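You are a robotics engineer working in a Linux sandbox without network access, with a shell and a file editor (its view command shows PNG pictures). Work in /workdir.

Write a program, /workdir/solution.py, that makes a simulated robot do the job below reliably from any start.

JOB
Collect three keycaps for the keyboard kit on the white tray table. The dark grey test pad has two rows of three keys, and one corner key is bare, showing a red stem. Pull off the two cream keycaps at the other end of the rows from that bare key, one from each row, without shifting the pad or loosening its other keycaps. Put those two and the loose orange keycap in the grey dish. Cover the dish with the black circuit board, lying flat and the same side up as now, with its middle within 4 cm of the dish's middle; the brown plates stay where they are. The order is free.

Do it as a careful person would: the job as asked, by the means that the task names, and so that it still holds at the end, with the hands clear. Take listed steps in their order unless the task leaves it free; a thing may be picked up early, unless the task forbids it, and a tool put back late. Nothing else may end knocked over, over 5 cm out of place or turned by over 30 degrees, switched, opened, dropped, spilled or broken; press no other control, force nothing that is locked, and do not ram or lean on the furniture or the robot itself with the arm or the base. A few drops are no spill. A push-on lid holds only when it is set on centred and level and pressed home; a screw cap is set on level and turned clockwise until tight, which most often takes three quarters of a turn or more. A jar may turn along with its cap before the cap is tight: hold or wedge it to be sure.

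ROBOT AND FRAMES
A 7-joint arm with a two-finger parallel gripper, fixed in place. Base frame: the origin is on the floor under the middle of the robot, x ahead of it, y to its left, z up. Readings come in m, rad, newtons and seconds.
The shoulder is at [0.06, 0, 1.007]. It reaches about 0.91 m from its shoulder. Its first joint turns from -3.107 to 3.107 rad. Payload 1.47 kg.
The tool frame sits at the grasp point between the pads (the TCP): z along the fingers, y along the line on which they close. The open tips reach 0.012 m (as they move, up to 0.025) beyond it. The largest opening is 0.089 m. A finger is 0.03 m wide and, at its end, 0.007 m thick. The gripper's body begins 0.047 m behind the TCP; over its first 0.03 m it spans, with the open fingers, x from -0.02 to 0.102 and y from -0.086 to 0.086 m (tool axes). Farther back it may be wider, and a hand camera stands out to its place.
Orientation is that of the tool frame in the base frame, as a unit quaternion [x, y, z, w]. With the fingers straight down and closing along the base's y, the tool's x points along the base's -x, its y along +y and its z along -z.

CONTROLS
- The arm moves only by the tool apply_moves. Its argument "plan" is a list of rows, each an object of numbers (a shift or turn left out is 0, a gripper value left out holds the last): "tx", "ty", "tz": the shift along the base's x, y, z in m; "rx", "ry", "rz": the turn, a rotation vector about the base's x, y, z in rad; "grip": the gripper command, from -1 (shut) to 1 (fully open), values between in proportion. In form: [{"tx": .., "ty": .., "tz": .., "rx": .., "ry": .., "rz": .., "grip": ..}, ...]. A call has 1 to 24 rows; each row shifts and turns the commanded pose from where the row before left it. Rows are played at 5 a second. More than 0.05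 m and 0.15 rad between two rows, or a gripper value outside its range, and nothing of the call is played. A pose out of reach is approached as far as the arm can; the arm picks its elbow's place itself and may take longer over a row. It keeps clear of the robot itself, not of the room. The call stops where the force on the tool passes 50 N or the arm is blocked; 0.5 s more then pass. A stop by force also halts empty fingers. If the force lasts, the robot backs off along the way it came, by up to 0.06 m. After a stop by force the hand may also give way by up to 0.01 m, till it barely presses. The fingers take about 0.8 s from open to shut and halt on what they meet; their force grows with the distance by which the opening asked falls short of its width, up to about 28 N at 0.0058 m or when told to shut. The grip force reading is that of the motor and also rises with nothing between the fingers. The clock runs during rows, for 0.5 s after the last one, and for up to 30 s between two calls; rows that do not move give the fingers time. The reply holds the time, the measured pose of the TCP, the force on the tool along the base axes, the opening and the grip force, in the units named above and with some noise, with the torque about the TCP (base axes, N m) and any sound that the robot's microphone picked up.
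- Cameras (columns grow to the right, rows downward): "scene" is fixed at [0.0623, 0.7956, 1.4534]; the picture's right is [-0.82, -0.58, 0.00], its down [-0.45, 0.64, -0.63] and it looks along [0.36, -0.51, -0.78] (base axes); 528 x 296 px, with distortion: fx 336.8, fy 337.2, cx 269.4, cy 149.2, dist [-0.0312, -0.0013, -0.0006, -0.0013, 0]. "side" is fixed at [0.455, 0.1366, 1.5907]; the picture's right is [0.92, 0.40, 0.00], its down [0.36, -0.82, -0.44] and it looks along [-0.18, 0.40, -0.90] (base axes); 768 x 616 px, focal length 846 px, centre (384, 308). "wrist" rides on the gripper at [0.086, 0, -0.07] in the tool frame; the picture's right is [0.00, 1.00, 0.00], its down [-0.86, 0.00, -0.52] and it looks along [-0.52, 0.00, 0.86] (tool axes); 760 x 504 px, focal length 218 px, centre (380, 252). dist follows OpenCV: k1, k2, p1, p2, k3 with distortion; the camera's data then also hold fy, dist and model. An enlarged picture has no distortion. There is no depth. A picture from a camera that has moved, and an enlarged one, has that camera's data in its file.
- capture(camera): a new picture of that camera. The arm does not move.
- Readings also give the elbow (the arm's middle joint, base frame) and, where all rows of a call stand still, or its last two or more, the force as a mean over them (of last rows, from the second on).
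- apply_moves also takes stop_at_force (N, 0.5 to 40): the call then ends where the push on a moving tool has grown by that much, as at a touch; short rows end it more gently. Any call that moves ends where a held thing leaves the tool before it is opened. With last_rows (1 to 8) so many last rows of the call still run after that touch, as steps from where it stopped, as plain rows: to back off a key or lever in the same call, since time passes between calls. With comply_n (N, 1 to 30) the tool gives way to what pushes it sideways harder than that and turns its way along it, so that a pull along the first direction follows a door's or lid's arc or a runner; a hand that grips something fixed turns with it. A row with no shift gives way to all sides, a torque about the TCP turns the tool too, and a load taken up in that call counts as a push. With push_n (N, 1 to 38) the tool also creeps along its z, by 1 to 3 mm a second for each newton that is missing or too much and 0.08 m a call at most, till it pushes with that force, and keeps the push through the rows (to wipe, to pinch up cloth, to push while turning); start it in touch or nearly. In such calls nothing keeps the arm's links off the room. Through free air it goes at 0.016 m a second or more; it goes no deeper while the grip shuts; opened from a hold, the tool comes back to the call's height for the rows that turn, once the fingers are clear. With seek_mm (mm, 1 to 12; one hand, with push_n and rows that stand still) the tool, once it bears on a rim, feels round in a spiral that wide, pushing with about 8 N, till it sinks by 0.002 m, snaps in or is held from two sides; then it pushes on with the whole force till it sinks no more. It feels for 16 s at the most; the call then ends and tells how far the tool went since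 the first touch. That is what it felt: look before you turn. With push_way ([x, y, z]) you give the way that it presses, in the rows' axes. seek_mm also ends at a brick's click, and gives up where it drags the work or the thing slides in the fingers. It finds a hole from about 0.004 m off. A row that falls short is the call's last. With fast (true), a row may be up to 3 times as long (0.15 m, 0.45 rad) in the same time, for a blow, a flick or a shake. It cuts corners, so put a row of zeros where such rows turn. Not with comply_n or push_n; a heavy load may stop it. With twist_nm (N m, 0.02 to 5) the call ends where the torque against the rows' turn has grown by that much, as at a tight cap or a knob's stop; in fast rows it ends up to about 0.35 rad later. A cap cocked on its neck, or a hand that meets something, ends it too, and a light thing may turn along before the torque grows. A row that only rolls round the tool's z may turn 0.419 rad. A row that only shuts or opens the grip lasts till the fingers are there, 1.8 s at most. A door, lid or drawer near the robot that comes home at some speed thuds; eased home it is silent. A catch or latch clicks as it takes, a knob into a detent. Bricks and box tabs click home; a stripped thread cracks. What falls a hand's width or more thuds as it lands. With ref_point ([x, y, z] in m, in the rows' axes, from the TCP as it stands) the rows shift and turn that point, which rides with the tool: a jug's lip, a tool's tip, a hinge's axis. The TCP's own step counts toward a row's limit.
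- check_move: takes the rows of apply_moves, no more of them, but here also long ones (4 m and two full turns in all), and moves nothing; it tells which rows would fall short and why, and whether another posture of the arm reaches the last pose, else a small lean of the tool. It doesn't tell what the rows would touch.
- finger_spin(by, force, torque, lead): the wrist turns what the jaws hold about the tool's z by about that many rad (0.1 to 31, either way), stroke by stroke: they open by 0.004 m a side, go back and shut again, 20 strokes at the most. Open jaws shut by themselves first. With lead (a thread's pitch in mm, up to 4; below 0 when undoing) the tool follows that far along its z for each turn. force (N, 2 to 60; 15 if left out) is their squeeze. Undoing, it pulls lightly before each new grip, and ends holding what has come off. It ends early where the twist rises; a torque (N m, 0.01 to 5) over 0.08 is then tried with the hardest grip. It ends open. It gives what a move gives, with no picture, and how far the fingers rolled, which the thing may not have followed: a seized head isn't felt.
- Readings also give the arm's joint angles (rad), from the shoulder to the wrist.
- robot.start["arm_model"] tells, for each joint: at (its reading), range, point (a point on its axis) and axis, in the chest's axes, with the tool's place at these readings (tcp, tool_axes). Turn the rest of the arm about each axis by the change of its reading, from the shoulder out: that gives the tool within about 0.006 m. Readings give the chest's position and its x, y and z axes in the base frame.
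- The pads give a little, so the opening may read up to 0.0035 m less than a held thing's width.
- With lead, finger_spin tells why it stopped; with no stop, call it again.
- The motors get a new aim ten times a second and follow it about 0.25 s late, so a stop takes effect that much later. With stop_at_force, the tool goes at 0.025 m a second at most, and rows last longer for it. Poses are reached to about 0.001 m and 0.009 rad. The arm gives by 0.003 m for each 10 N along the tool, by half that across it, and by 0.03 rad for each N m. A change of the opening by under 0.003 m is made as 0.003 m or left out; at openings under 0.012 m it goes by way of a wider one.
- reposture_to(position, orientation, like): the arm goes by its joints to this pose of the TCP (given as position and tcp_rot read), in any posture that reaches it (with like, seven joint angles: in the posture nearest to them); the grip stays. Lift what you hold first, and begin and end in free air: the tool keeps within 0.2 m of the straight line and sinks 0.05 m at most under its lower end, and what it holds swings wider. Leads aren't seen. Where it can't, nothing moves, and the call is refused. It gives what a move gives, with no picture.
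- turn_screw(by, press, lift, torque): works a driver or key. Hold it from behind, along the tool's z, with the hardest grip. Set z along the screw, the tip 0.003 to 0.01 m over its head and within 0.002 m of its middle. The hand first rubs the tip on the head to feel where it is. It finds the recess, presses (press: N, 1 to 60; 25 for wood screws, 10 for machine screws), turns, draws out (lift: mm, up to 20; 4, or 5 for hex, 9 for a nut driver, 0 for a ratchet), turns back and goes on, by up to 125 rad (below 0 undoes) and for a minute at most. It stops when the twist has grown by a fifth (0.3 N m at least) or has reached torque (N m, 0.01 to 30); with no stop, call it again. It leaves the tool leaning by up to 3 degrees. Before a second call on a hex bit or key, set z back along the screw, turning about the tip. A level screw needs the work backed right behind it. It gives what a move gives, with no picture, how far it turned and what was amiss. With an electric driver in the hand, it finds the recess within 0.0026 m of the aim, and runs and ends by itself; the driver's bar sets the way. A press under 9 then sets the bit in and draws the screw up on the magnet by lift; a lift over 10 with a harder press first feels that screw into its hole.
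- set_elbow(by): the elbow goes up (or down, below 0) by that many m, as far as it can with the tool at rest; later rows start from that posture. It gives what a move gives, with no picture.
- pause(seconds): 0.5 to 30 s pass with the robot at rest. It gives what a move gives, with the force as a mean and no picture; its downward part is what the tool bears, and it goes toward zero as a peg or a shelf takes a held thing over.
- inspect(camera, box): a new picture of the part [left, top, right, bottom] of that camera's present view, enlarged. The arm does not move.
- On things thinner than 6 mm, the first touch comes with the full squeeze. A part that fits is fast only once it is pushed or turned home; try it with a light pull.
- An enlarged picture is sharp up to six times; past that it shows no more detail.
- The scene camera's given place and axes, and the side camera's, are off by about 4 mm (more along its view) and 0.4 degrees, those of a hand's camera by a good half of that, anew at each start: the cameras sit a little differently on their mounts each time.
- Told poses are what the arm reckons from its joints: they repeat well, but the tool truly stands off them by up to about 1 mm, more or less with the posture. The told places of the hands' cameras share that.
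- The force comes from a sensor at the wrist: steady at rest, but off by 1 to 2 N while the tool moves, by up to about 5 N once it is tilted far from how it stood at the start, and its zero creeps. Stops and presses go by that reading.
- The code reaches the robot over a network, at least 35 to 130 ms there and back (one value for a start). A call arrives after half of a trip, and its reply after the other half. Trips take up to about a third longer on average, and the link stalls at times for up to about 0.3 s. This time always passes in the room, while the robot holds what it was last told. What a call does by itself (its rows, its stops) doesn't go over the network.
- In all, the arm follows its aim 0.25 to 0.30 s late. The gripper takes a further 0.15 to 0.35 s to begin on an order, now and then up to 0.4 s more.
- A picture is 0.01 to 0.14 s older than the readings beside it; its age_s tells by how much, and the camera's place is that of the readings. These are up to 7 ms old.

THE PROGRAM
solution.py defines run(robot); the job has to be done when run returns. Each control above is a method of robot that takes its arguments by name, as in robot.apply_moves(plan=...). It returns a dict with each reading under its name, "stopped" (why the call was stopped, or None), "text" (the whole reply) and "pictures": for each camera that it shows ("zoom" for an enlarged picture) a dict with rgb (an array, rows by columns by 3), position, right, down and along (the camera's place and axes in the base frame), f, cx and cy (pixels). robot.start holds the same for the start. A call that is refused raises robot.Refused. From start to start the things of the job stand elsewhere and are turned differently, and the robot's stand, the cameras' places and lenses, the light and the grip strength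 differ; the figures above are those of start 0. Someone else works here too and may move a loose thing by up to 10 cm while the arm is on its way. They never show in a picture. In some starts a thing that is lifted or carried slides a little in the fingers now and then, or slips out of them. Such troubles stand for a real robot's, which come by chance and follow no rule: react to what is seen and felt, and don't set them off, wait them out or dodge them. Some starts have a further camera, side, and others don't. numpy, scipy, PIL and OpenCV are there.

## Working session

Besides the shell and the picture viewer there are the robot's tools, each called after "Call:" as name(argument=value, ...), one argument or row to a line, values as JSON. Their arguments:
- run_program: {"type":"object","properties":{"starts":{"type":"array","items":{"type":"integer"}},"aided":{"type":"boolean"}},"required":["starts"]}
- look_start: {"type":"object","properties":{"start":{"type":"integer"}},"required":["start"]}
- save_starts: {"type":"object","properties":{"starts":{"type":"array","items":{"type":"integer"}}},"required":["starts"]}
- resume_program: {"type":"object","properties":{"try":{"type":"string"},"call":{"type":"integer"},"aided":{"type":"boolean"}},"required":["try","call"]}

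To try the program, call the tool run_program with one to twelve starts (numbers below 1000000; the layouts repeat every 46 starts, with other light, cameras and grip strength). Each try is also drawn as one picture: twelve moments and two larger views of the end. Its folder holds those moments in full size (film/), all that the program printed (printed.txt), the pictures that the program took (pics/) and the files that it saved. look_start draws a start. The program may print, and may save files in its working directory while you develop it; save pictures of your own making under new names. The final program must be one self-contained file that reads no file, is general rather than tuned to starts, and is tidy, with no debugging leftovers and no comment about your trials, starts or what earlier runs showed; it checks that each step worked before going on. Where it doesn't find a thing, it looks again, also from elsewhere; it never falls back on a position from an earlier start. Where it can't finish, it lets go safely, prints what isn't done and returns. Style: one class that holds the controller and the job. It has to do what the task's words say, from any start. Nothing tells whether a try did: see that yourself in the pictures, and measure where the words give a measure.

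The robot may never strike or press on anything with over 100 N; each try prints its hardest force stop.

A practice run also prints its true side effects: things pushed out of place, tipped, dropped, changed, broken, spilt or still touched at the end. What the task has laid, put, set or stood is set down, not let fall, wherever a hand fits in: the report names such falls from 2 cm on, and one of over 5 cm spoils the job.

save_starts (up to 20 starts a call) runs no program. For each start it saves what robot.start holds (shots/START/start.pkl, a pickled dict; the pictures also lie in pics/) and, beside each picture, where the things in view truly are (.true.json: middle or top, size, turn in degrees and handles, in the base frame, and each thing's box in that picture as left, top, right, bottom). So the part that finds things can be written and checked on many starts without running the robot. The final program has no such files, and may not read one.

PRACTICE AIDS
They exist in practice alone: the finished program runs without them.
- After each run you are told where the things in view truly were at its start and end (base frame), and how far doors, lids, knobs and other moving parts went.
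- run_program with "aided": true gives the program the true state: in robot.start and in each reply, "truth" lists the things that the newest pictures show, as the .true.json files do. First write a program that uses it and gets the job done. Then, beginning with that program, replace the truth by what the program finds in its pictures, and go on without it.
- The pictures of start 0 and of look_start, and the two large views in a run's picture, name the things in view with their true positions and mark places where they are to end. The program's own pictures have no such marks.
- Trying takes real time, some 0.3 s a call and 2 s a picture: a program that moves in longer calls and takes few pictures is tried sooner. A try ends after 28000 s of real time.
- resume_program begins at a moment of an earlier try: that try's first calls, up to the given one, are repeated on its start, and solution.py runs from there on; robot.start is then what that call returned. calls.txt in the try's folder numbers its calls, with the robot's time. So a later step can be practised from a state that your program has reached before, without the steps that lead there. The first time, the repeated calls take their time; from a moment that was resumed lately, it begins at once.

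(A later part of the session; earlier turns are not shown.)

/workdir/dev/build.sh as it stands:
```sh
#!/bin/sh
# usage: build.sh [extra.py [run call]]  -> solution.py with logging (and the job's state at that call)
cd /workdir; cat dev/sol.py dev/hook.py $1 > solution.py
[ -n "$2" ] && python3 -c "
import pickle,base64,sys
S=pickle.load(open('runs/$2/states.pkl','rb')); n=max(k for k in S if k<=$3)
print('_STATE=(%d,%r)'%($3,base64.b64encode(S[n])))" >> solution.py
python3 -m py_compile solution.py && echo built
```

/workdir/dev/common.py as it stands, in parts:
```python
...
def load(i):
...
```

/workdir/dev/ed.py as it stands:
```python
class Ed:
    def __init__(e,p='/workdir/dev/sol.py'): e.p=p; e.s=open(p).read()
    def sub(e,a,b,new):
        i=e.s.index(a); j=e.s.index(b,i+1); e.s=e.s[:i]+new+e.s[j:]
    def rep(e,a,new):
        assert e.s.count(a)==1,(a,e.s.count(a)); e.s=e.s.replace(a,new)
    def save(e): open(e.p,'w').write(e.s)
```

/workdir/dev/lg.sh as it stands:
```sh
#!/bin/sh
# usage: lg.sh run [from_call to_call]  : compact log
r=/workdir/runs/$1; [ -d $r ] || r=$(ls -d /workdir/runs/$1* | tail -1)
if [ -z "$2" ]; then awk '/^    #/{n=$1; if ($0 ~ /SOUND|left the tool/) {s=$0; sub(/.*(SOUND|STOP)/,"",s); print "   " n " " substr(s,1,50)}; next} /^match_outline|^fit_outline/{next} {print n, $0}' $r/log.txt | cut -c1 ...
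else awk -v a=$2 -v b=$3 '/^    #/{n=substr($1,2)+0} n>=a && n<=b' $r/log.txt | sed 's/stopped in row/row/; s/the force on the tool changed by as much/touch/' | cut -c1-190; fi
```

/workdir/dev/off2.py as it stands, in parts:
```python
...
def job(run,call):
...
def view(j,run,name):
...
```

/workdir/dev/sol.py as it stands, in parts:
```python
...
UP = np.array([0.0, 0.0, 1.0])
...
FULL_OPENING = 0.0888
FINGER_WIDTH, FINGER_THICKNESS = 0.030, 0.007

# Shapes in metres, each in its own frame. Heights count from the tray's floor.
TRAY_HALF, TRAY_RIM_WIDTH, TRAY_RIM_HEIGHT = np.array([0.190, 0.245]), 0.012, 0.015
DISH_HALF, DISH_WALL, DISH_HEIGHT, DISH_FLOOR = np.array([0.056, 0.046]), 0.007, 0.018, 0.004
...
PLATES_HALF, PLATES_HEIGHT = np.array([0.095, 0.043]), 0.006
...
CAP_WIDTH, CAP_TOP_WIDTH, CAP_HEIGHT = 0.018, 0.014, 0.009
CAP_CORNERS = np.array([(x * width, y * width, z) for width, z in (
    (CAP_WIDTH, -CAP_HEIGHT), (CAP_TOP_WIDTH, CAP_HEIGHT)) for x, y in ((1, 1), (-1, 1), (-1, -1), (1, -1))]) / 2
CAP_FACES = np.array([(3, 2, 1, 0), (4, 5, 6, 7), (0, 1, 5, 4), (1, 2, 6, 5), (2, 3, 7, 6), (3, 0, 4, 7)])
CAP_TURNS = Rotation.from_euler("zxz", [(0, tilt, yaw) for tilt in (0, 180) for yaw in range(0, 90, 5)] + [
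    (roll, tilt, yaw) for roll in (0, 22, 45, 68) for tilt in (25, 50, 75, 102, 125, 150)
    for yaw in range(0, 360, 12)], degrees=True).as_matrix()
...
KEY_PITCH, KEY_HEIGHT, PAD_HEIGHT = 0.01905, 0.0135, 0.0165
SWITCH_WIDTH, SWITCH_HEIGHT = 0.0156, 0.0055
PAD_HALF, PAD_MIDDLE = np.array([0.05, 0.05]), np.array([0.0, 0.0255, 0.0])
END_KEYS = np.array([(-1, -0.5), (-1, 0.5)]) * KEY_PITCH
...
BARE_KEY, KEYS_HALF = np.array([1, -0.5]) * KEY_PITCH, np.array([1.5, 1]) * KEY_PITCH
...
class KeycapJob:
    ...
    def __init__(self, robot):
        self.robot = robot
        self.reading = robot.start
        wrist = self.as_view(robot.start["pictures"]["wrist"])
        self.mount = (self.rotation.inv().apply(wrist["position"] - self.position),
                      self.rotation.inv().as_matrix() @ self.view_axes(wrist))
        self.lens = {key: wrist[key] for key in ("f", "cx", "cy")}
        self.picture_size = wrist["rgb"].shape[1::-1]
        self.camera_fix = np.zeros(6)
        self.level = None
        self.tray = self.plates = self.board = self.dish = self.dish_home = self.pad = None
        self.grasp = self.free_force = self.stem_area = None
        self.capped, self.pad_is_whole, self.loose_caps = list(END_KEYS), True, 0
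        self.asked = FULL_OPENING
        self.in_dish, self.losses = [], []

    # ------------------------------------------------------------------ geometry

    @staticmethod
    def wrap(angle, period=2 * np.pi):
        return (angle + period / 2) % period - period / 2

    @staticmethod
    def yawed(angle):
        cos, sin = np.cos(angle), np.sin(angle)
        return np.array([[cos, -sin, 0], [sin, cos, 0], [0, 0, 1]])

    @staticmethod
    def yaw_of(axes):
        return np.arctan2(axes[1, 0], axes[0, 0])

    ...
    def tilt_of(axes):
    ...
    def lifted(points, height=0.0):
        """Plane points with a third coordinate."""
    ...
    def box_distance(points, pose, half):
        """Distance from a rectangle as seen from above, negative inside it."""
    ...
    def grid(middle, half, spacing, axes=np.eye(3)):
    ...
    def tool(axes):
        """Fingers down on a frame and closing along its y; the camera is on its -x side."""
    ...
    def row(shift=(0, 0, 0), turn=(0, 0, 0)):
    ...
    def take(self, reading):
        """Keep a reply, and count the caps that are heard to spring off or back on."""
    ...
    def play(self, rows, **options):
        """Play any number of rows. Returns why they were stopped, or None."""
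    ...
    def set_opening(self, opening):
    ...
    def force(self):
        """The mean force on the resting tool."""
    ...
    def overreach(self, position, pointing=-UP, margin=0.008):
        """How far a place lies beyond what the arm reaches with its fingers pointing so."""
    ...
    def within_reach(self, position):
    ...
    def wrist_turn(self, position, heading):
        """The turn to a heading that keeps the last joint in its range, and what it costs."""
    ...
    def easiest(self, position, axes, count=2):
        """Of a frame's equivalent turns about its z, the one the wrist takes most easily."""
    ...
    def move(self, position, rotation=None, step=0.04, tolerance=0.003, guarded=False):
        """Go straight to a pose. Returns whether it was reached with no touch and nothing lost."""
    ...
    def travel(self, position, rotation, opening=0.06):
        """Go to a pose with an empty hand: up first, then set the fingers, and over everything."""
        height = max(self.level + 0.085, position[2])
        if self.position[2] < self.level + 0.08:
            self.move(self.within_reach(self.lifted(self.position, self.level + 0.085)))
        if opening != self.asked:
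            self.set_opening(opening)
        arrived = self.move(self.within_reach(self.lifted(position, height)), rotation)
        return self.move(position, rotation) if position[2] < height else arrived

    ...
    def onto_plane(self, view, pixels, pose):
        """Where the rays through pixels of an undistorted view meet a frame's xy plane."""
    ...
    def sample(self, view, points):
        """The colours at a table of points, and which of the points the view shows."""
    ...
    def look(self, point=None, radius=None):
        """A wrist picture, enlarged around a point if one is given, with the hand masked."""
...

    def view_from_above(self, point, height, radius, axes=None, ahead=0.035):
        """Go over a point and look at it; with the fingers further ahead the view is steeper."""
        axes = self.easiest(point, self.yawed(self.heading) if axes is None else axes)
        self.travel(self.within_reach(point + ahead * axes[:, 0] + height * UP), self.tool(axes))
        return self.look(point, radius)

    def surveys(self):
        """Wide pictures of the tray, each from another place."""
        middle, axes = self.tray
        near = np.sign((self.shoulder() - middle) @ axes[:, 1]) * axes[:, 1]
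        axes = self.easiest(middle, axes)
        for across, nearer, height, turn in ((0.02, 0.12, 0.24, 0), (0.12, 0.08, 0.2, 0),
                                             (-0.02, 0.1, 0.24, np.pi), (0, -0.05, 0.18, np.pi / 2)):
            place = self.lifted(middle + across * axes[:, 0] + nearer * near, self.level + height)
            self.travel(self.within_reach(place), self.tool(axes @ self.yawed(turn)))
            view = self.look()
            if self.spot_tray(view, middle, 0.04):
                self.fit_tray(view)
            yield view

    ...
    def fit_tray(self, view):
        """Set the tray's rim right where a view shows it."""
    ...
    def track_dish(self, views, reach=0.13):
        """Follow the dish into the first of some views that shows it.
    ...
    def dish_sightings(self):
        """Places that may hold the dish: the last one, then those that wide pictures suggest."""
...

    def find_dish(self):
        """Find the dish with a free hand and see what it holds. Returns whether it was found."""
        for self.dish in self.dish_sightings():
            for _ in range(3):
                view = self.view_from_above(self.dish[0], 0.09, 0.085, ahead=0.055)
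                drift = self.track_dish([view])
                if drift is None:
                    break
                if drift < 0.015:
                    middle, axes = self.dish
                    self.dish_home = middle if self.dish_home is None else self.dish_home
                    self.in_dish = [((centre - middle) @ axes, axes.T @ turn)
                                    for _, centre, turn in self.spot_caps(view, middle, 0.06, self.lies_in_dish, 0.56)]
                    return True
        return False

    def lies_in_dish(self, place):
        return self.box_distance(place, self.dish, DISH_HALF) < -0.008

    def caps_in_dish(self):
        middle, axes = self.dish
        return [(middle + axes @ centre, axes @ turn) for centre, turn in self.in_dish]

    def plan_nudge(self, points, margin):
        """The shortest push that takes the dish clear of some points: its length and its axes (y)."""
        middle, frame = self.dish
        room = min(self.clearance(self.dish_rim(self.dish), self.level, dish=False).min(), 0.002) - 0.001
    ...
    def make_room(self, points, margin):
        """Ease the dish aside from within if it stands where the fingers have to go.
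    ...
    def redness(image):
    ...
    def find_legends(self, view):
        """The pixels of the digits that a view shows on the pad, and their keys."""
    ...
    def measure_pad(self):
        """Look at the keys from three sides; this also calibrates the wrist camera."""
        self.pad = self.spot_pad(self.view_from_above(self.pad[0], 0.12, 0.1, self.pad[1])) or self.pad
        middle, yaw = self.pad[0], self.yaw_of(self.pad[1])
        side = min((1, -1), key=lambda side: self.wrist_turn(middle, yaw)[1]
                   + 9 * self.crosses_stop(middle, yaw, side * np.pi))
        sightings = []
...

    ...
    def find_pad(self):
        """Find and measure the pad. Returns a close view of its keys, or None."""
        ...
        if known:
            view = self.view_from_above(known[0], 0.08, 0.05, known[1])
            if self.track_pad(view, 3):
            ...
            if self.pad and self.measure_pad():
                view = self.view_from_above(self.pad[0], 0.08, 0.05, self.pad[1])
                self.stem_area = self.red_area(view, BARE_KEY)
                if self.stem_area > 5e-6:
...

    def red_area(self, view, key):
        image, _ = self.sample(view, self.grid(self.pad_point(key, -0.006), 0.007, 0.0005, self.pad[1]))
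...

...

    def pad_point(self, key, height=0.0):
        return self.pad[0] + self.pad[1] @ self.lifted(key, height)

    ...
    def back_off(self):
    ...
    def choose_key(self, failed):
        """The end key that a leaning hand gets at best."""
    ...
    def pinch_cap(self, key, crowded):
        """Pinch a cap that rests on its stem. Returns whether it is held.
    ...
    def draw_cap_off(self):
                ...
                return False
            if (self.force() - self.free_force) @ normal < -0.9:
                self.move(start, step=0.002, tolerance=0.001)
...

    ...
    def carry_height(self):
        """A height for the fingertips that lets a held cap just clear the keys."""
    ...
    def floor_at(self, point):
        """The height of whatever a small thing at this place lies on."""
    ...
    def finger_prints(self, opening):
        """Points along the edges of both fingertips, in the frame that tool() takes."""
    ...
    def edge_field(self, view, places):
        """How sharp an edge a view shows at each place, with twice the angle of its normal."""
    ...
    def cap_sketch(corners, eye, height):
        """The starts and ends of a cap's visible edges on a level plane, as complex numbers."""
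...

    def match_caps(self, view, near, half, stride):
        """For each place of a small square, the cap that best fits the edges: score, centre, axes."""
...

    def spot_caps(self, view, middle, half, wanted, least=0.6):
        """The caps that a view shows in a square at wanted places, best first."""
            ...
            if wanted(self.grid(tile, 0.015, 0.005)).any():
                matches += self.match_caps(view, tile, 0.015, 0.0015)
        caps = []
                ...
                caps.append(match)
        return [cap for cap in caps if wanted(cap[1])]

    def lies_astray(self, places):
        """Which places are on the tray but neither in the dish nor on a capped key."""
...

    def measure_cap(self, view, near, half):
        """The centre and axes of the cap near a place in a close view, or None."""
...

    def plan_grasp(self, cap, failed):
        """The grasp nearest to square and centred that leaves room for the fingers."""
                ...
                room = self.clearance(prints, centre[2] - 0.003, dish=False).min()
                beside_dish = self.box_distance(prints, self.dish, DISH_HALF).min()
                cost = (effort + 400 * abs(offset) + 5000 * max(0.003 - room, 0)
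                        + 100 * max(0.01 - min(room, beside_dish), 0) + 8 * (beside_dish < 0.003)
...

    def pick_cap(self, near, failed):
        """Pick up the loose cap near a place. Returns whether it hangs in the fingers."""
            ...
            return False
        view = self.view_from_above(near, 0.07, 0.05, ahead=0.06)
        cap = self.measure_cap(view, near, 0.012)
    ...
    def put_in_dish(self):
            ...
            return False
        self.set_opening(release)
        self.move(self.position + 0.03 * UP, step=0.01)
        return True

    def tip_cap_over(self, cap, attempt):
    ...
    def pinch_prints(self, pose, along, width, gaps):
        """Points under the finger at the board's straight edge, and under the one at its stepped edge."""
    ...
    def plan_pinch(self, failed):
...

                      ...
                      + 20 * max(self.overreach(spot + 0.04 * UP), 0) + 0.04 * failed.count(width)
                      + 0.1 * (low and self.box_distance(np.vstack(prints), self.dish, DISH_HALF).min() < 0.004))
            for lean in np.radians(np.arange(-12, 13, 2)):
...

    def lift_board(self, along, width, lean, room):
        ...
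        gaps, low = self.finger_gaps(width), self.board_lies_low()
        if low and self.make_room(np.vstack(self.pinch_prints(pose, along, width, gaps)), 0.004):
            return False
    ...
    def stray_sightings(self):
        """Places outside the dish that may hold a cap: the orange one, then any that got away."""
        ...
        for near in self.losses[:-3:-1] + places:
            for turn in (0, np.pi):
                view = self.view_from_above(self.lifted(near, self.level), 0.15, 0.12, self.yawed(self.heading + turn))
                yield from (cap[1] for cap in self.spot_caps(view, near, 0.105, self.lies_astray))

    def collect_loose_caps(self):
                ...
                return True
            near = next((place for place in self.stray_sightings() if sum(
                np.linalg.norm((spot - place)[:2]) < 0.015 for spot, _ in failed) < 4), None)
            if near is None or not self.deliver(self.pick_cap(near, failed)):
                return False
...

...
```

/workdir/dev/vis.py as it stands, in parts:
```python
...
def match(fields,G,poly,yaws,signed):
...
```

View /workdir/runs/062_start26/film.png

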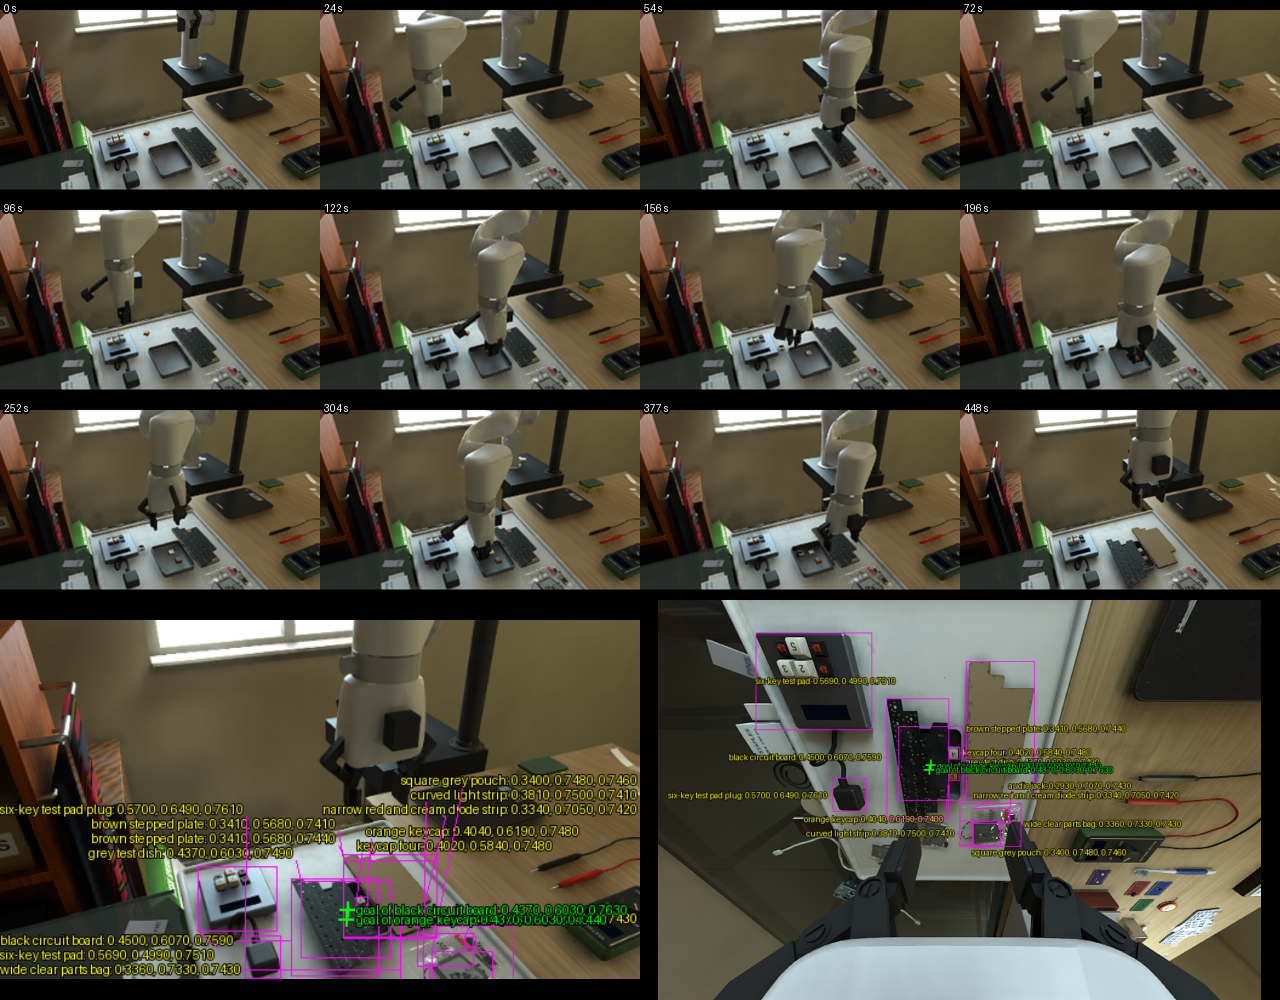

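```bash
cd /workdir; sh dev/lg.sh 062_start24 | grep -n "capped_ends\|loosen" | head -3; cat > dev/x10.py <<'E'
def _main(job):
    job.find_pad(); key = job.choose_key([]); print("pinch", job.pinch_cap(key, True), job.opening)
    n = job.pad[1][:, 2]; start = job.position
    for k in range(4):
        job.play([job.row(0.0015 * n)] * 2)
        F = job.force() - job.free_force
        v = job.look(job.pad[0], 0.045); px, keys = job.find_legends(v)
        print(k, job.holding, np.round(F, 2), job.reading["wrist_torque"], np.round(1000 * (job.onto_plane(v, px, job.pad) - keys), 1).tolist(), job.robot.T["six-key test pad"], job.loose_caps)
    job.move(start, step=0.002, tolerance=0.001); job.set_opening(0.023); job.back_off(); job.look(); print(job.robot.T["six-key test pad"])
E
sh dev/build.sh dev/x10.py 062_start24 43
```

```text
25:#45 capped_ends -> ([-0.019, -0.0095],[-0.019, 0.0095])
38:#59 loosen_caps -> None
42:#63 capped_ends -> ([-0.019, -0.0095],[-0.019, 0.0095])
built
```

Call:
resume_program(
  try="062_start24",
  call=43,
  aided=true,
)

```text
start 24: the program ran to its end; ended at 97 s after 30 calls; force stops 0; side effects: none; picture: runs/063_start24/film.png
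truly, at the start (base frame, m): keycap four middle [0.551, 0.415, 0.765], turned 0.0 degrees; test dish top [0.447, 0.527, 0.744], turned 88.0 degrees; keycap one middle [0.551, 0.434, 0.765], turned 0.0 degrees; orange keycap middle [0.46, 0.4, 0.744], turned 143.0 degrees; black circuit board middle [0.337, 0.518, 0.747], turned -90.0 degrees; grey test dish middle [0.447, 0.527, 0.749], turned 88.0 degrees; six-key test pad middle [0.57, 0.45, 0.751], turned 0.0 degrees; striped scarf middle [0.756, 0.171, 0.776]
truly, at the end (base frame, m): keycap four middle [0.552, 0.421, 0.765], turned 0.0 degrees; test dish top [0.447, 0.527, 0.744], turned 88.0 degrees; keycap one middle [0.552, 0.44, 0.765], turned 0.0 degrees; orange keycap middle [0.46, 0.4, 0.744], turned 143.0 degrees; black circuit board middle [0.337, 0.518, 0.747], turned -90.0 degrees; grey test dish middle [0.447, 0.527, 0.749], turned 88.0 degrees; six-key test pad middle [0.571, 0.456, 0.751], turned 0.0 degrees; keycap five middle [0.571, 0.421, 0.765], turned 0.0 degrees; keycap two middle [0.571, 0.44, 0.765], turned 0.0 degrees; test key six middle [0.59, 0.421, 0.762], slid to -0.0 (shut 0.0, open 0.004); keycap three middle [0.59, 0.44, 0.765], turned 0.0 degrees; six-key test pad cord middle [0.581, 0.539, 0.768]; flat pin box middle [0.706, 0.418, 0.703], turned -110.0 degrees; white eraser middle [0.7, 0.481, 0.706], turned -90.0 degrees; six-key test pad plug middle [0.57, 0.601, 0.761], turned 1.0 degrees; small white carton middle [0.706, 0.522, 0.711], turned -88.0 degrees
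truly, parts that move: test key six slides from 0 (shut) to 4 (open) mm: -0 at the start, -0 to -0 on the way, -0 at the end
pinch True 0.018
0 True [ 0.09 -0.41 -2.98] [-0.13, 0.06, -0.04] [[-0.7, 4.7], [-1.3, 4.7]] ([0.57, 0.452, 0.751], 0.0, 0) 0
1 True [ 0.35 -0.35 -3.63] [-0.15, 0.11, -0.01] [[-3.1, 6.7], [-1.8, 6.6]] ([0.569, 0.452, 0.755], 0.0, 2) 0
2 False [-0.14 -0.14 -0.02] [-0.03, -0.02, -0.03] [[1.0, 6.2], [1.6, 5.9], [1.3, 5.9]] ([0.571, 0.456, 0.751], 0.0, 0) 0
3 False [-0.14 -0.14 -0.06] [-0.02, -0.02, -0.02] [[1.0, 6.2], [1.6, 5.9]] ([0.571, 0.456, 0.751], 0.0, 0) 0
([0.571, 0.456, 0.751], 0.0, 0)

t=96 calls=71 level=0.7400
```

```bash
cd /workdir/dev; cat > mkset.py <<'E'
import glob,re,pickle,os,sys
out=[]
for r in sorted(glob.glob('/workdir/runs/06[02]_start*'))+sorted(glob.glob('/workdir/runs/052_start*')):
    L=open(r+'/log.txt').read().split('\n'); pics=sorted(p[:-4] for p in os.listdir(r+'/pics') if p.endswith('png') and not p.startswith('000'))
    k=-1; T={}; n=0; cur=None
    if sum(bool(re.match(r'\s+#\d+ (inspect|capture)',l)) for l in L)!=len(pics): print('skip',r); continue
    for l in L:
        m=re.match(r'\s+#(\d+) (\w+)',l)
        if m:
            n=int(m.group(1))
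            if m.group(2) in('inspect','capture'): k+=1
        m=re.match(r'\s+TRUTH (.*?) (\(.*\))',l)
        if m: T[m.group(1)]=eval(m.group(2))
        if l.startswith(('spot_caps','measure_cap')):
            out.append(dict(run=os.path.basename(r),call=n,pic=pics[k],kind=l.split()[0],line=l,T=dict(T)))
pickle.dump(out,open('set.pkl','wb')); print(len(out))
E
python3 mkset.py; cat > t7.py <<'E'
from off2 import *
import re
D=pickle.load(open('set.pkl','rb')); rows=[]
for d in D:
    found=[np.array(eval(x)) for x in re.findall(r'\[[-\d., ]+\]',d['line'])]
    if not found: continue
    j=job(d['run'],d['call']); v=view(j,d['run'],d['pic'])
    caps=[np.array(d['T'][n][0]) for n in('orange keycap','keycap one','keycap four') if n in d['T']]
    ref=np.percentile(v['rgb'][...,0],90)
    for c in found:
        e=min(np.linalg.norm((c-t)[:2]) for t in caps)
        img,_=j.sample(v,j.grid(c,0.0055,0.0005))
        rows.append((e,np.median(img[...,0])/ref,img[...,0].mean()/ref,d['run'],d['pic'],c,d['kind']))
good=[r for r in rows if r[0]<0.008]; bad=[r for r in rows if r[0]>=0.008]
print(len(good),np.percentile([r[2] for r in good],[0,1,5,50]))
for r in sorted(good,key=lambda r:r[2])[:8]: print('good %.4f %.2f %.2f'%r[:3],*r[3:])
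for r in sorted(bad,key=lambda r:r[2]): print('bad %.4f %.2f %.2f'%r[:3],*r[3:])
E
python3 t7.py
```

```text
245Traceback (most recent call last):
  File "/workdir/dev/t7.py", line 7, in <module>
    j=job(d['run'],d['call']); v=view(j,d['run'],d['pic'])
  File "/workdir/dev/off2.py", line 7, in job
    S=pickle.load(open(f'/workdir/runs/{run}/states.pkl','rb')); n=max(k for k in S if k<=call)
                  ~~~~^^^^^^^^^^^^^^^^^^^^^^^^^^^^^^^^^^^^^^^^
FileNotFoundError: [Errno 2] No such file or directory: '/workdir/runs/052_start0/states.pkl'
```

```bash
cd /workdir/dev; sed -i "s#+sorted(glob.glob('/workdir/runs/052_start\*'))##; s#06\[02\]_start#0[6-9][0-9]_start#" mkset.py; sed -i "s#    L=open(r+'/log.txt')#    if not os.path.exists(r+'/log.txt') or 'find_tray' not in open(r+'/log.txt').read(): continue\n    L=open(r+'/log.txt')#" mkset.py; python3 mkset.py; python3 t7.py
```

```text
199
217 [0.3125 0.347  0.6894 0.8298]
good 0.0020 0.28 0.31 062_start26 222_zoom [0.4629 0.5714 0.7488] spot_caps
good 0.0011 0.30 0.34 062_start26 167_zoom [0.5041 0.5229 0.7448] spot_caps
good 0.0016 0.28 0.34 062_start26 193_zoom [0.5042 0.522  0.7448] spot_caps
good 0.0017 0.33 0.38 061_start16 075_zoom [0.4079 0.5693 0.7487] spot_caps
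good 0.0013 0.36 0.39 062_start26 173_zoom [0.5041 0.5224 0.7448] measure_cap
good 0.0013 0.36 0.39 062_start26 199_zoom [0.5042 0.5225 0.7448] measure_cap
good 0.0013 0.34 0.41 062_start26 203_zoom [0.5042 0.5225 0.7448] measure_cap
good 0.0024 0.74 0.67 060_start6 136_zoom [0.3698 0.4806 0.7477] spot_caps
bad 0.1017 0.13 0.21 062_start7 220_zoom [0.5445 0.4069 0.7652] spot_caps
bad 0.1059 0.21 0.24 062_start7 275_zoom [0.5499 0.407  0.7657] spot_caps
bad 0.0183 0.20 0.26 062_start41 219_zoom [0.4978 0.4692 0.7652] spot_caps
bad 0.1060 0.23 0.27 062_start7 253_zoom [0.5496 0.4064 0.7657] spot_caps
bad 0.1060 0.21 0.28 062_start7 242_zoom [0.5489 0.4055 0.7655] spot_caps
bad 0.0187 0.19 0.28 062_start41 222_zoom [0.4973 0.4667 0.7653] measure_cap
bad 0.1060 0.25 0.29 062_start7 264_zoom [0.5491 0.4058 0.7657] spot_caps
bad 0.0188 0.19 0.29 062_start41 268_zoom [0.4962 0.4664 0.7652] measure_cap
bad 0.1023 0.21 0.30 062_start7 224_zoom [0.5445 0.4059 0.7655] measure_cap
bad 0.0184 0.26 0.31 062_start41 265_zoom [0.4967 0.4679 0.7686] spot_caps
bad 0.0218 0.29 0.35 062_start8 133_zoom [0.4906 0.4162 0.7694] spot_caps
bad 0.0218 0.30 0.35 062_start8 141_zoom [0.4907 0.4163 0.7694] spot_caps
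bad 0.0970 1.08 0.98 062_start7 258_zoom [0.5471 0.4189 0.7655] measure_cap
bad 0.0960 1.09 0.99 062_start7 269_zoom [0.5461 0.4193 0.7655] measure_cap
bad 0.0964 1.09 0.99 062_start7 279_zoom [0.5464 0.419  0.7655] measure_cap
bad 0.0962 1.10 1.01 062_start7 247_zoom [0.5459 0.4185 0.7655] measure_cap
bad 0.0316 1.07 1.03 062_start8 136_zoom [0.4911 0.4297 0.7661] measure_cap
bad 0.0319 1.10 1.05 062_start8 144_zoom [0.4907 0.4298 0.7704] measure_cap
```

```bash
cd /workdir/dev; cp sol.py sol_v8.py; cat > p1.py <<'E'
from ed import Ed
e=Ed()
e.rep('''FINGER_WIDTH, FINGER_THICKNESS = 0.030, 0.007
''','''FINGER_WIDTH, FINGER_THICKNESS = 0.030, 0.007
FINGER_FLARE = 0.005  # how much thicker a finger is at the height of the dish's rim
''')
e.rep('''    def surveys(self):''','''    def views_around(self, point, height, radius, ahead):
        """Pictures of a place from above and from each of four sides, the easiest first."""
        def stand(axes):
            return point + ahead * axes[:, 0] + height * UP

        for axes in sorted((self.yawed(self.heading + quarter * np.pi / 2) for quarter in range(4)), key=lambda axes: (
                self.wrist_turn(point, self.yaw_of(axes))[1] + 60 * max(self.overreach(stand(axes), margin=0.02), 0))):
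            self.travel(self.within_reach(stand(axes)), self.tool(axes))
            yield self.look(point, radius)

    def surveys(self):''')
e.sub('''    def view_from_above(''','''    def views_around(''','''    def view_of_pad(self, height, radius):
        axes = self.easiest(*self.pad)
        self.travel(self.within_reach(self.pad[0] + 0.035 * axes[:, 0] + height * UP), self.tool(axes))
        return self.look(self.pad[0], radius)

''')
e.rep('self.view_from_above(self.pad[0], 0.12, 0.1, self.pad[1])','self.view_of_pad(0.12, 0.1)')
e.rep('self.view_from_above(known[0], 0.08, 0.05, known[1])','self.view_of_pad(0.08, 0.05)')
e.rep('self.view_from_above(self.pad[0], 0.08, 0.05, self.pad[1])','self.view_of_pad(0.08, 0.05)')
e.sub('''    def find_dish(self):''','''    def lies_in_dish''','''    def find_dish(self):
        """Find the dish with a free hand and see what it holds. Returns whether it was found."""
        for self.dish in self.dish_sightings():
            for _ in range(3):
                views = self.views_around(self.dish[0], 0.09, 0.085, 0.055)
                view = next(views)
                drift = self.track_dish([view])
                if drift is None:
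                    break
                if drift < 0.015:
                    self.dish_home = self.dish[0] if self.dish_home is None else self.dish_home
                    self.count_caps(chain([view], views))
                    return True
        return False

    def count_caps(self, views):
        """Note the caps in the dish; while fewer show than were put there, look from another side."""
        (middle, axes), caps = self.dish, []
        for view in views:
            caps = max(caps, self.spot_caps(view, middle, 0.06, self.lies_in_dish, 0.56), key=len)
            if len(caps) >= self.delivered:
                break
        self.delivered = len(caps)
        self.in_dish = [((centre - middle) @ axes, axes.T @ turn) for _, centre, turn in caps]

''')
e.rep('import re\n','import re\nfrom itertools import chain, islice\n')
e.rep('''        self.in_dish, self.losses = [], []
''','''        self.in_dish, self.delivered, self.losses = [], 0, []
''')
e.rep('''        self.set_opening(release)
        self.move(self.position + 0.03 * UP, step=0.01)
''','''        self.set_opening(release)
        self.delivered += 1
        self.move(self.position + 0.03 * UP, step=0.01)
''')
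e.rep('self.stem_area = self.red_area(view, BARE_KEY)','self.stem_area = self.red_area(view, self.pad_point(BARE_KEY, -STEM_DEPTH))')
e.sub('''    def red_area(''','''    def pad_point(''','''    def red_area(self, view, place):
        image, _ = self.sample(view, self.grid(place, 0.007, 0.0005, self.pad[1]))
        return (self.redness(image) > 0.35).sum() * 0.0005 ** 2

    def shows_stem(self, view, place):
        return self.red_area(view, place) > 0.3 * self.stem_area

    def capped_ends(self, view):
        return [key for key in END_KEYS if not self.shows_stem(view, self.pad_point(key, -STEM_DEPTH))]

''')
e.rep('SWITCH_WIDTH, SWITCH_HEIGHT = 0.0156, 0.0055','SWITCH_WIDTH, SWITCH_HEIGHT, STEM_DEPTH = 0.0156, 0.0055, 0.006')
e.rep("@ normal < -0.9:","@ normal < -1.8:")
e.sub('''    def match_caps(''','''    def spot_caps(''','''    def match_caps(self, views, near, half, stride):
        """For each place of a small square, the cap that best fits the edges: score, centre, axes."""
        floor, spacing = self.floor_at(near), 0.0005
        middle = self.lifted(near, floor + 0.006)
        shifts = self.grid(np.zeros(3), half, stride).reshape(-1, 3)
        corners = CAP_CORNERS @ CAP_TURNS.transpose(0, 2, 1)
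        centres = self.lifted(near) + (floor - corners[..., 2:].min(1)) * UP
        scores = np.zeros((len(CAP_TURNS), len(shifts)))
        for view in views:
            field = self.edge_field(view, self.grid(middle, half + 0.022, spacing))
            cells = np.round(shifts[:, :2] / spacing).astype(int) @ (1, len(field)) + field.size // 2
            for turn, body in enumerate(centres[:, None] + corners):
                start, end = self.cap_sketch(body, view["position"], middle[2]) - middle[:2] @ [1, 1j]
                points = np.round((start + (end - start) * np.linspace(0.15, 0.85, 7)[:, None]) / spacing)
                index = (points.real + len(field) * points.imag).astype(int)
                along = field.take(cells[:, None, None] + index, mode="clip").mean(1)
                fits = -(along * np.exp(-2j * np.angle(end - start))).real
                scores[turn] += (1 - np.sqrt(np.average((1 - fits) ** 2, 1, np.abs(end - start)))) / len(views)
        # A cap that lies flat is likelier than one that leans or stands on its side.
        scores -= 0.03 * (np.abs(CAP_TURNS[:, 2, 2:]) < 0.99)
        # The board's tabs and the bare switches have edges much like a cap's.
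        scores -= 0.08 * ((self.box_distance(near + shifts, self.plates, PLATES_HALF) < 0)
                          | (self.box_distance(near + shifts, self.pad, KEYS_HALF) < 0))
        return [(score, centres[turn] + shift, CAP_TURNS[turn])
                for score, turn, shift in zip(scores.max(0), scores.argmax(0), shifts)]

''')
e.rep('self.match_caps(view, tile, 0.015, 0.0015)','self.match_caps([view], tile, 0.015, 0.0015)')
e.rep('return [cap for cap in caps if wanted(cap[1])]','return [cap for cap in caps if wanted(cap[1]) and not self.shows_stem(view, cap[1])]')
e.sub('''    def measure_cap(''','''    def plan_grasp(''','''    def measure_cap(self, views, near, half):
        """The score, the centre and the axes of the cap near a place in close views."""
        for reach, stride in ((half, 0.0015), (0.0015, 0.0005)):
            score, near, axes = max(self.match_caps(views, near, reach, stride), key=lambda match: match[0])
        return score, near, axes

    def locate_cap(self, near):
        """Look at a place from several sides until it is clear. Returns the cap's centre and axes, or None."""
        views = []
        for view in islice(self.views_around(near, 0.07, 0.05, 0.06), 3):
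            views.append(view)
            score, centre, axes = self.measure_cap(views, near, 0.012)
            if score > (0.85 if len(views) == 1 else 0.7) or (len(views) > 1 and score < 0.35):
                break
        self.fit_tray(view)
        return (centre, axes) if score > 0.5 and self.lies_astray(centre) and not self.shows_stem(view, centre) else None

''')
e.rep('''                beside_dish = self.box_distance(prints, self.dish, DISH_HALF).min()
''','''                beside_dish = self.box_distance(place + self.finger_prints(opening + 2 * FINGER_FLARE) @ axes.T,
                                                self.dish, DISH_HALF).min()
''')
e.sub('''        view = self.view_from_above(near, 0.07''','''        self.set_opening(opening)
        if not self.move(place + (0.018''','''        cap = self.locate_cap(near)
        if cap is None:
            failed += [(near, np.nan)] * 2
            return False
        place, axes, opening = self.plan_grasp(cap, failed)
        if self.make_room(place + self.finger_prints(opening + 2 * FINGER_FLARE) @ axes.T, 0.003):
            return False
        arrived = self.travel(self.lifted(place, self.carry_height() + 0.03), self.tool(axes))
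        score, centre, _ = self.measure_cap([self.look(cap[0], 0.045)], cap[0], 0.006)
        failed.append((place, self.yaw_of(axes)))
        if not arrived or (score < 0.5 and self.tries_at(place, failed) < 2):
            return False
        if score > 0.62:
            place = place + axes[:, 1] * ((centre - cap[0]) @ axes[:, 1])
''')
e.rep('''    def pick_cap(self, near, failed):''','''    @staticmethod
    def tries_at(place, failed):
        return sum(np.linalg.norm((spot - place)[:2]) < 0.015 for spot, _ in failed)

    def pick_cap(self, near, failed):''')
e.rep('''            near = next((place for place in self.stray_sightings() if sum(
                np.linalg.norm((spot - place)[:2]) < 0.015 for spot, _ in failed) < 4), None)
''','''            near = next((place for place in self.stray_sightings() if self.tries_at(place, failed) < 4), None)
''')
e.rep('''            for turn in (0, np.pi):
                view = self.view_from_above(self.lifted(near, self.level), 0.15, 0.12, self.yawed(self.heading + turn))
''','''            for view in islice(self.views_around(self.lifted(near, self.level), 0.15, 0.12, 0.035), 2):
''')
e.rep('''np.vstack(self.pinch_prints(pose, along, width, gaps)), 0.004):''','''np.vstack(self.pinch_prints(pose, along, width, gaps + FINGER_FLARE)), 0.004):''')
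e.rep('''self.box_distance(np.vstack(prints), self.dish, DISH_HALF).min() < 0.004))''','''self.box_distance(np.vstack(prints), self.dish, DISH_HALF).min() < 0.009))''')
e.save()
E
python3 p1.py; grep -n "view_from_above" sol.py; cat > t8.py <<'E'
from off2 import *
run='062_start7'; j=job(run,144)
V={n:view(j,run,n+'_zoom') for n in ('169','173','180','184','195','213','235')}; near=np.array([0.5161,0.5578,0.7446])
for names in (['173'],['180'],['173','180'],['173','169'],['173','184','195'],['173','235']):
    s,c,a=j.measure_cap([V[n] for n in names],near,0.012); print(names,'%.2f'%s,c,'%.0f %.0f'%(np.degrees(j.yaw_of(a)),np.degrees(j.tilt_of(a))))
D=pickle.load(open('set.pkl','rb')); import re
for d in D:
    found=[np.array(eval(x)) for x in re.findall(r'\[[-\d., ]+\]',d['line'])]
    if not found: continue
    j=job(d['run'],d['call']); v=view(j,d['run'],d['pic'])
    caps=[np.array(d['T'][n][0]) for n in('orange keycap','keycap one','keycap four') if n in d['T']]
    for c in found:
        e=min(np.linalg.norm((c-t)[:2]) for t in caps); r=j.red_area(v,c)/j.stem_area
        if e>0.008 or r>0.05: print('%.3f %.2f'%(e,r),d['run'],d['pic'],d['kind'],c)
E
python3 t8.py
```

```text
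['173'] 0.54 [0.5126 0.5593 0.7489] 163 150
['180'] 0.73 [0.5166 0.5613 0.7446] 75 0
['173', '180'] 0.56 [0.5131 0.5588 0.7489] 163 150
['173', '169'] 0.56 [0.5156 0.5583 0.7446] 60 180
['173', '184', '195'] 0.54 [0.5126 0.5593 0.7489] 163 150
['173', '235'] 0.54 [0.5181 0.5613 0.7446] 70 0
0.002 0.41 061_start16 075_zoom spot_caps [0.4079 0.5693 0.7487]
0.018 0.94 062_start41 219_zoom spot_caps [0.4978 0.4692 0.7652]
0.019 0.89 062_start41 222_zoom measure_cap [0.4973 0.4667 0.7653]
0.018 0.91 062_start41 265_zoom spot_caps [0.4967 0.4679 0.7686]
0.019 0.93 062_start41 268_zoom measure_cap [0.4962 0.4664 0.7652]
0.102 1.06 062_start7 220_zoom spot_caps [0.5445 0.4069 0.7652]
0.102 0.97 062_start7 224_zoom measure_cap [0.5445 0.4059 0.7655]
0.106 1.04 062_start7 242_zoom spot_caps [0.5489 0.4055 0.7655]
0.096 0.00 062_start7 247_zoom measure_cap [0.5459 0.4185 0.7655]
0.106 0.94 062_start7 253_zoom spot_caps [0.5496 0.4064 0.7657]
0.097 0.00 062_start7 258_zoom measure_cap [0.5471 0.4189 0.7655]
0.106 0.99 062_start7 264_zoom spot_caps [0.5491 0.4058 0.7657]
0.096 0.00 062_start7 269_zoom measure_cap [0.5461 0.4193 0.7655]
0.106 0.99 062_start7 275_zoom spot_caps [0.5499 0.407  0.7657]
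0.096 0.00 062_start7 279_zoom measure_cap [0.5464 0.419  0.7655]
0.022 0.93 062_start8 133_zoom spot_caps [0.4906 0.4162 0.7694]
0.032 0.00 062_start8 136_zoom measure_cap [0.4911 0.4297 0.7661]
0.022 0.89 062_start8 141_zoom spot_caps [0.4907 0.4163 0.7694]
0.032 0.00 062_start8 144_zoom measure_cap [0.4907 0.4298 0.7704]
```

```bash
cd /workdir/dev; cat > p2.py <<'E'
from ed import Ed
e=Ed()
e.sub('''    def edge_field(''','''    @staticmethod
    def cap_sketch''','''    def cap_clues(self, view, places):
        """Two maps of a view: edges, as sharpness and twice the normal's angle, and dark print."""
        image, seen = self.sample(view, places)
        shade = cv2.GaussianBlur(np.log(image + 10), (0, 0), 0.6)
        ink = cv2.morphologyEx(shade[..., 0], cv2.MORPH_BLACKHAT, np.ones((5, 5), np.uint8))
        shade -= cv2.GaussianBlur(shade, (0, 0), 4)
        slope = (cv2.Sobel(shade, -1, 1, 0) + 1j * cv2.Sobel(shade, -1, 0, 1)) / 8
        power = gaussian_filter((np.abs(slope) ** 2).mean(2), 1.0)
        return (seen * gaussian_filter((slope ** 2).mean(2), 1.0) / (power + 0.008 ** 2),
                seen * gaussian_filter(np.clip(2 * ink - 0.3, 0, 1), 4))

''')
e.sub('''    @staticmethod
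    def cap_sketch''','''    def match_caps(''','''    @staticmethod
    def cap_sketch(corners, eye, height):
        """A cap as seen on a level plane, in complex numbers.

        Returns the starts and the ends of its visible edges, and the middle of its top if that shows.
        """
        flat = (eye + (corners - eye) * (height - eye[2]) / (corners[:, 2:] - eye[2]))[:, :2] @ [1, 1j]
        sides = np.diff(flat[CAP_FACES])
        shown = (sides[:, 0].conj() * sides[:, 1]).imag > 0
        edges = {tuple(sorted((face[k - 1], face[k]))) for face in CAP_FACES[shown].tolist() for k in range(4)}
        return *flat[np.array(sorted(edges))].T, flat[CAP_FACES[1]].mean() if shown[1] else None

''')
e.sub('''        for view in views:
            field = self.edge_field''','''        # A cap that lies flat''','''        for view in views:
            edges, ink = self.cap_clues(view, self.grid(middle, half + 0.022, spacing))

            def cells(points):
                steps = np.round((np.add.outer(shifts[:, :2] @ [1, 1j], points) - middle[:2] @ [1, 1j]) / spacing)
                return (steps.real + len(ink) * steps.imag).astype(int) + ink.size // 2

            for turn, body in enumerate(centres[:, None] + corners):
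                start, end, top = self.cap_sketch(body, view["position"], middle[2])
                along = edges.take(cells(np.linspace(start, end, 9)[1:-1]), mode="clip").mean(1)
                fits = -(along * np.exp(-2j * np.angle(end - start))).real
                scores[turn] += 1 - np.sqrt(np.average((1 - fits) ** 2, 1, np.abs(end - start)))
                if top is not None:
                    scores[turn] += INK_GAIN * np.minimum(ink.take(cells(top), mode="clip"), 0.25) - INK_OFF
        scores /= len(views)
''')
e.rep('CAP_WIDTH, CAP_TOP_WIDTH,','INK_GAIN, INK_OFF = 0.8, 0.03\nCAP_WIDTH, CAP_TOP_WIDTH,')
e.rep('''        return self.red_area(view, place) > 0.3 * self.stem_area
''','''        return (self.box_distance(place, self.pad, KEYS_HALF) < 0.003
                and self.red_area(view, place) > 0.3 * self.stem_area)
''')
e.save()
E
python3 p2.py; cat > t9.py <<'E'
from off2 import *
import sol,re,sys
from multiprocessing import Pool
D=pickle.load(open('set.pkl','rb')); cases=[]
for d in D:
    j=None
    for n in('orange keycap','keycap one','keycap four'):
        if n not in d['T']: continue
        t=np.array(d['T'][n][0])
        if t[2]>0.755: continue
        found=[np.array(eval(x)) for x in re.findall(r'\[[-\d., ]+\]',d['line'])]
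        if any(np.linalg.norm((f-t)[:2])<0.008 for f in found) or (d['run']=='062_start7' and d['kind']=='measure_cap' and n=='keycap one' and d['call']<180): cases.append((d,n))
cases=[c for i,c in enumerate(cases) if c[0]['kind']=='measure_cap' or i%3==0]
def one(c):
    d,n=c; j=job(d['run'],d['call']); v=view(j,d['run'],d['pic']); t,yaw,tilt=d['T'][n]; out=[]
    for g,o in ((0,0),(0.6,0.02),(0.8,0.03),(1.1,0.05)):
        sol.INK_GAIN,sol.INK_OFF=g,o
        s,c,a=j.measure_cap([v],np.array(t)+[0.002,-0.001,0],0.009)
        out.append((s,1000*np.linalg.norm((c-t)[:2]),abs(np.degrees(j.tilt_of(a))-tilt),abs(j.wrap(np.degrees(j.yaw_of(a))-yaw,90))))
    return out
if __name__=='__main__':
    t0=time.time(); R=np.array(Pool(2).map(one,cases)); print(len(R),time.time()-t0)
    for k in range(R.shape[1]):
        r=R[:,k]; print('score',np.percentile(r[:,0],[0,5,50]),'err',np.percentile(r[:,1],[50,90,100]),'tilt wrong',(r[:,2]>30).mean().round(2),'yaw',np.percentile(r[:,3],[50,90,100]))
    for c,r in zip(cases,R[:,2]):
        if r[1]>2.5 or r[2]>30 or r[0]<0.7: print(c[0]['run'],c[0]['pic'],c[0]['kind'],c[1],c[0]['T'][c[1]],r)
E
python3 t9.py
```

```text
110 74.1202323436737
score [0.     0.5754 0.8458] err [ 2.0616  4.1608 14.3003] tilt wrong 0.75 yaw [ 1.      4.0809 21.    ]
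score [0.     0.6272 0.9132] err [ 1.      2.0616 14.3003] tilt wrong 0.16 yaw [ 1.  4. 21.]
score [0.     0.6468 0.9523] err [ 1.      1.8028 14.3003] tilt wrong 0.08 yaw [ 1.  4. 21.]
score [0.     0.6979 1.0066] err [ 1.      1.5811 14.3003] tilt wrong 0.02 yaw [ 1.  4. 21.]
060_start1 187_zoom spot_caps keycap one ([0.366, 0.649, 0.749], -2.0, 1) [  0.8348   2.9155 179.       7.    ]
060_start16 136_zoom spot_caps keycap four ([0.429, 0.594, 0.748], -3.0, 0) [  0.8761   1.     180.       3.    ]
060_start2 108_zoom spot_caps keycap four ([0.428, 0.516, 0.748], 0.0, 0) [  0.8921   2.     180.       0.    ]
062_start10 147_zoom measure_cap orange keycap ([0.368, 0.415, 0.744], 83.0, 0) [  0.926    2.5495 180.       2.    ]
062_start34 109_zoom spot_caps keycap four ([0.452, 0.581, 0.748], 0.0, 0) [  0.8981   2.0616 180.       0.    ]
062_start45 170_zoom spot_caps keycap four ([0.478, 0.516, 0.748], 0.0, 0) [  0.8683   2.5    180.       0.    ]
062_start7 140_zoom measure_cap keycap one ([0.517, 0.561, 0.744], -111.0, 0) [  0.      14.3003 180.      21.    ]
062_start7 145_zoom measure_cap keycap one ([0.517, 0.561, 0.744], -111.0, 0) [  0.      14.3003 180.      21.    ]
062_start7 169_zoom spot_caps keycap one ([0.517, 0.561, 0.744], -111.0, 0) [0.6573 0.7071 0.     4.    ]
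062_start7 173_zoom measure_cap keycap one ([0.517, 0.561, 0.744], -111.0, 0) [0.6292 0.7071 0.     1.    ]
062_start7 184_zoom measure_cap keycap one ([0.517, 0.561, 0.744], -111.0, 0) [0.6382 0.7071 0.     1.    ]
062_start7 195_zoom measure_cap keycap one ([0.517, 0.561, 0.744], -111.0, 0) [0.6082 0.7071 0.     1.    ]
062_start7 206_zoom measure_cap keycap one ([0.517, 0.561, 0.744], -111.0, 0) [0.6314 0.7071 0.     1.    ]
062_start8 208_zoom spot_caps keycap four ([0.365, 0.524, 0.748], 95.0, 0) [  0.9084   3.2016 180.       0.    ]
```

```bash
cd /workdir/dev; sed -i 's/^INK_GAIN, INK_OFF = .*/INK_GAIN, INK_OFF = 1.1, 0.05/' sol.py; cat > t10.py <<'E'
from off2 import *
import sol,re,sys
from multiprocessing import Pool
D=[d for d in pickle.load(open('set.pkl','rb')) if d['kind']=='spot_caps']
def one(d):
    j=job(d['run'],d['call']); v=view(j,d['run'],d['pic']); out=[]
    caps=[np.array(d['T'][n][0]) for n in('orange keycap','keycap one','keycap four') if n in d['T']]
    H,W=v['rgb'].shape[:2]; c=j.lifted(j.onto_plane(v,np.array([W/2,H/2]),(np.array([0,0,.745]),np.eye(3))),0.745)
    indish=np.linalg.norm((c-j.dish[0])[:2])<0.025 and v['position'][2]<0.93
    if indish: found=j.spot_caps(v,j.dish[0],0.06,j.lies_in_dish,0.4); want=[t for t in caps if j.lies_in_dish(t)]
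    else: found=j.spot_caps(v,c,0.105 if v['position'][2]>0.93 else 0.045,j.lies_astray,0.5); want=[]
    for s,p,a in found: out.append((indish,min(np.linalg.norm((p-t)[:2]) for t in caps)<0.006,s,d['run'],d['pic'],p,np.degrees(j.tilt_of(a))))
    for t in want:
        if not any(np.linalg.norm((p-t)[:2])<0.006 for _,p,_ in found): out.append((indish,True,0,d['run'],d['pic'],t,0))
    return out
if __name__=='__main__':
    R=sum(Pool(2).map(one,D),[])
    for ind in (True,False):
        good=sorted([r for r in R if r[0]==ind and r[1]],key=lambda r:r[2]); bad=sorted([r for r in R if r[0]==ind and not r[1]],key=lambda r:-r[2])
        print('dish' if ind else 'stray',len(good),len(bad))
        for r in good[:6]: print('  good %.2f'%r[2],*r[3:])
        for r in bad[:14]: print('  bad %.2f'%r[2],*r[3:])
E
time python3 t10.py
```

```text
dish 134 15
  good 0.81 060_start1 165_zoom [0.3693 0.6472 0.7486] 180.0
  good 0.82 060_start1 187_zoom [0.3693 0.6472 0.7486] 180.0
  good 0.82 060_start16 107_zoom [0.4267 0.594  0.7487] 0.0
  good 0.83 060_start1 218_zoom [0.3663 0.6472 0.7486] 180.0
  good 0.83 060_start16 136_zoom [0.4282 0.594  0.7487] 8.537736462515939e-07
  good 0.85 060_start16 168_zoom [0.3907 0.5985 0.7487] 0.0
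  bad 0.49 060_start5 169_zoom [0.3856 0.5413 0.7532] 149.99999999999997
  bad 0.49 062_start24 169_zoom [0.4547 0.5272 0.7524] 150.0
  bad 0.49 060_start5 137_zoom [0.3856 0.5413 0.7532] 149.99999999999997
  bad 0.46 062_start24 137_zoom [0.4742 0.5647 0.7514] 150.0
  bad 0.46 062_start24 137_zoom [0.4547 0.5272 0.7524] 150.0
  bad 0.44 060_start5 109_zoom [0.3856 0.5413 0.7532] 149.99999999999997
  bad 0.43 062_start24 108_zoom [0.4742 0.5647 0.7514] 150.0
  bad 0.43 060_start31 163_zoom [0.4712 0.5573 0.7529] 150.0
  bad 0.42 060_start1 187_zoom [0.3678 0.6682 0.7526] 149.99999999999997
  bad 0.42 060_start6 169_zoom [0.3863 0.5421 0.7516] 149.99999999999997
  bad 0.41 062_start45 110_zoom [0.4189 0.4578 0.7488] 180.0
  bad 0.41 062_start7 109_zoom [0.4173 0.4552 0.7485] 150.00000000000003
  bad 0.40 062_start7 260_zoom [0.4173 0.4567 0.7525] 150.0
  bad 0.40 062_start14 172_zoom [0.3723 0.583  0.7486] 179.99999914622634
stray 15 13
  good 0.71 062_start7 169_zoom [0.5163 0.5605 0.7446] 0.0
  good 0.88 062_start7 264_zoom [0.5177 0.5624 0.7446] 0.0
  good 0.88 062_start7 253_zoom [0.518  0.5615 0.7446] 0.0
  good 0.90 062_start7 239_zoom [0.5184 0.5611 0.7446] 8.537736462515939e-07
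  good 0.90 062_start7 191_zoom [0.5167 0.5611 0.7446] 8.537736462515939e-07
  good 0.93 062_start7 180_zoom [0.5164 0.5615 0.7446] 0.0
  bad 0.86 062_start41 102_zoom [0.5186 0.4601 0.7444] 0.0
  bad 0.84 062_start41 272_zoom [0.5188 0.457  0.7444] 0.0
  bad 0.80 062_start8 133_zoom [0.5142 0.4661 0.7618] 179.99999914622634
  bad 0.69 062_start8 141_zoom [0.5139 0.4655 0.7618] 179.99999914622634
  bad 0.65 062_start8 149_zoom [0.5147 0.4664 0.7618] 179.99999914622634
  bad 0.59 062_start26 167_zoom [0.578  0.6317 0.7508] 101.99999999999999
  bad 0.55 062_start7 264_zoom [0.5417 0.3824 0.7508] 125.00000000000001
  bad 0.52 062_start26 193_zoom [0.5447 0.5284 0.7649] 149.99999999999997
  bad 0.52 062_start7 240_zoom [0.6115 0.4426 0.7689] 102.0
  bad 0.51 062_start7 253_zoom [0.611  0.446  0.7672] 150.00000000000003
  bad 0.51 062_start7 242_zoom [0.612  0.4012 0.7696] 124.99999999999999
  bad 0.51 062_start7 214_zoom [0.5406 0.4572 0.7632] 150.0
  bad 0.50 062_start7 253_zoom [0.5405 0.383  0.7475] 150.0
real	7m49.337s
user	14m42.928s
sys	0m5.582s
```

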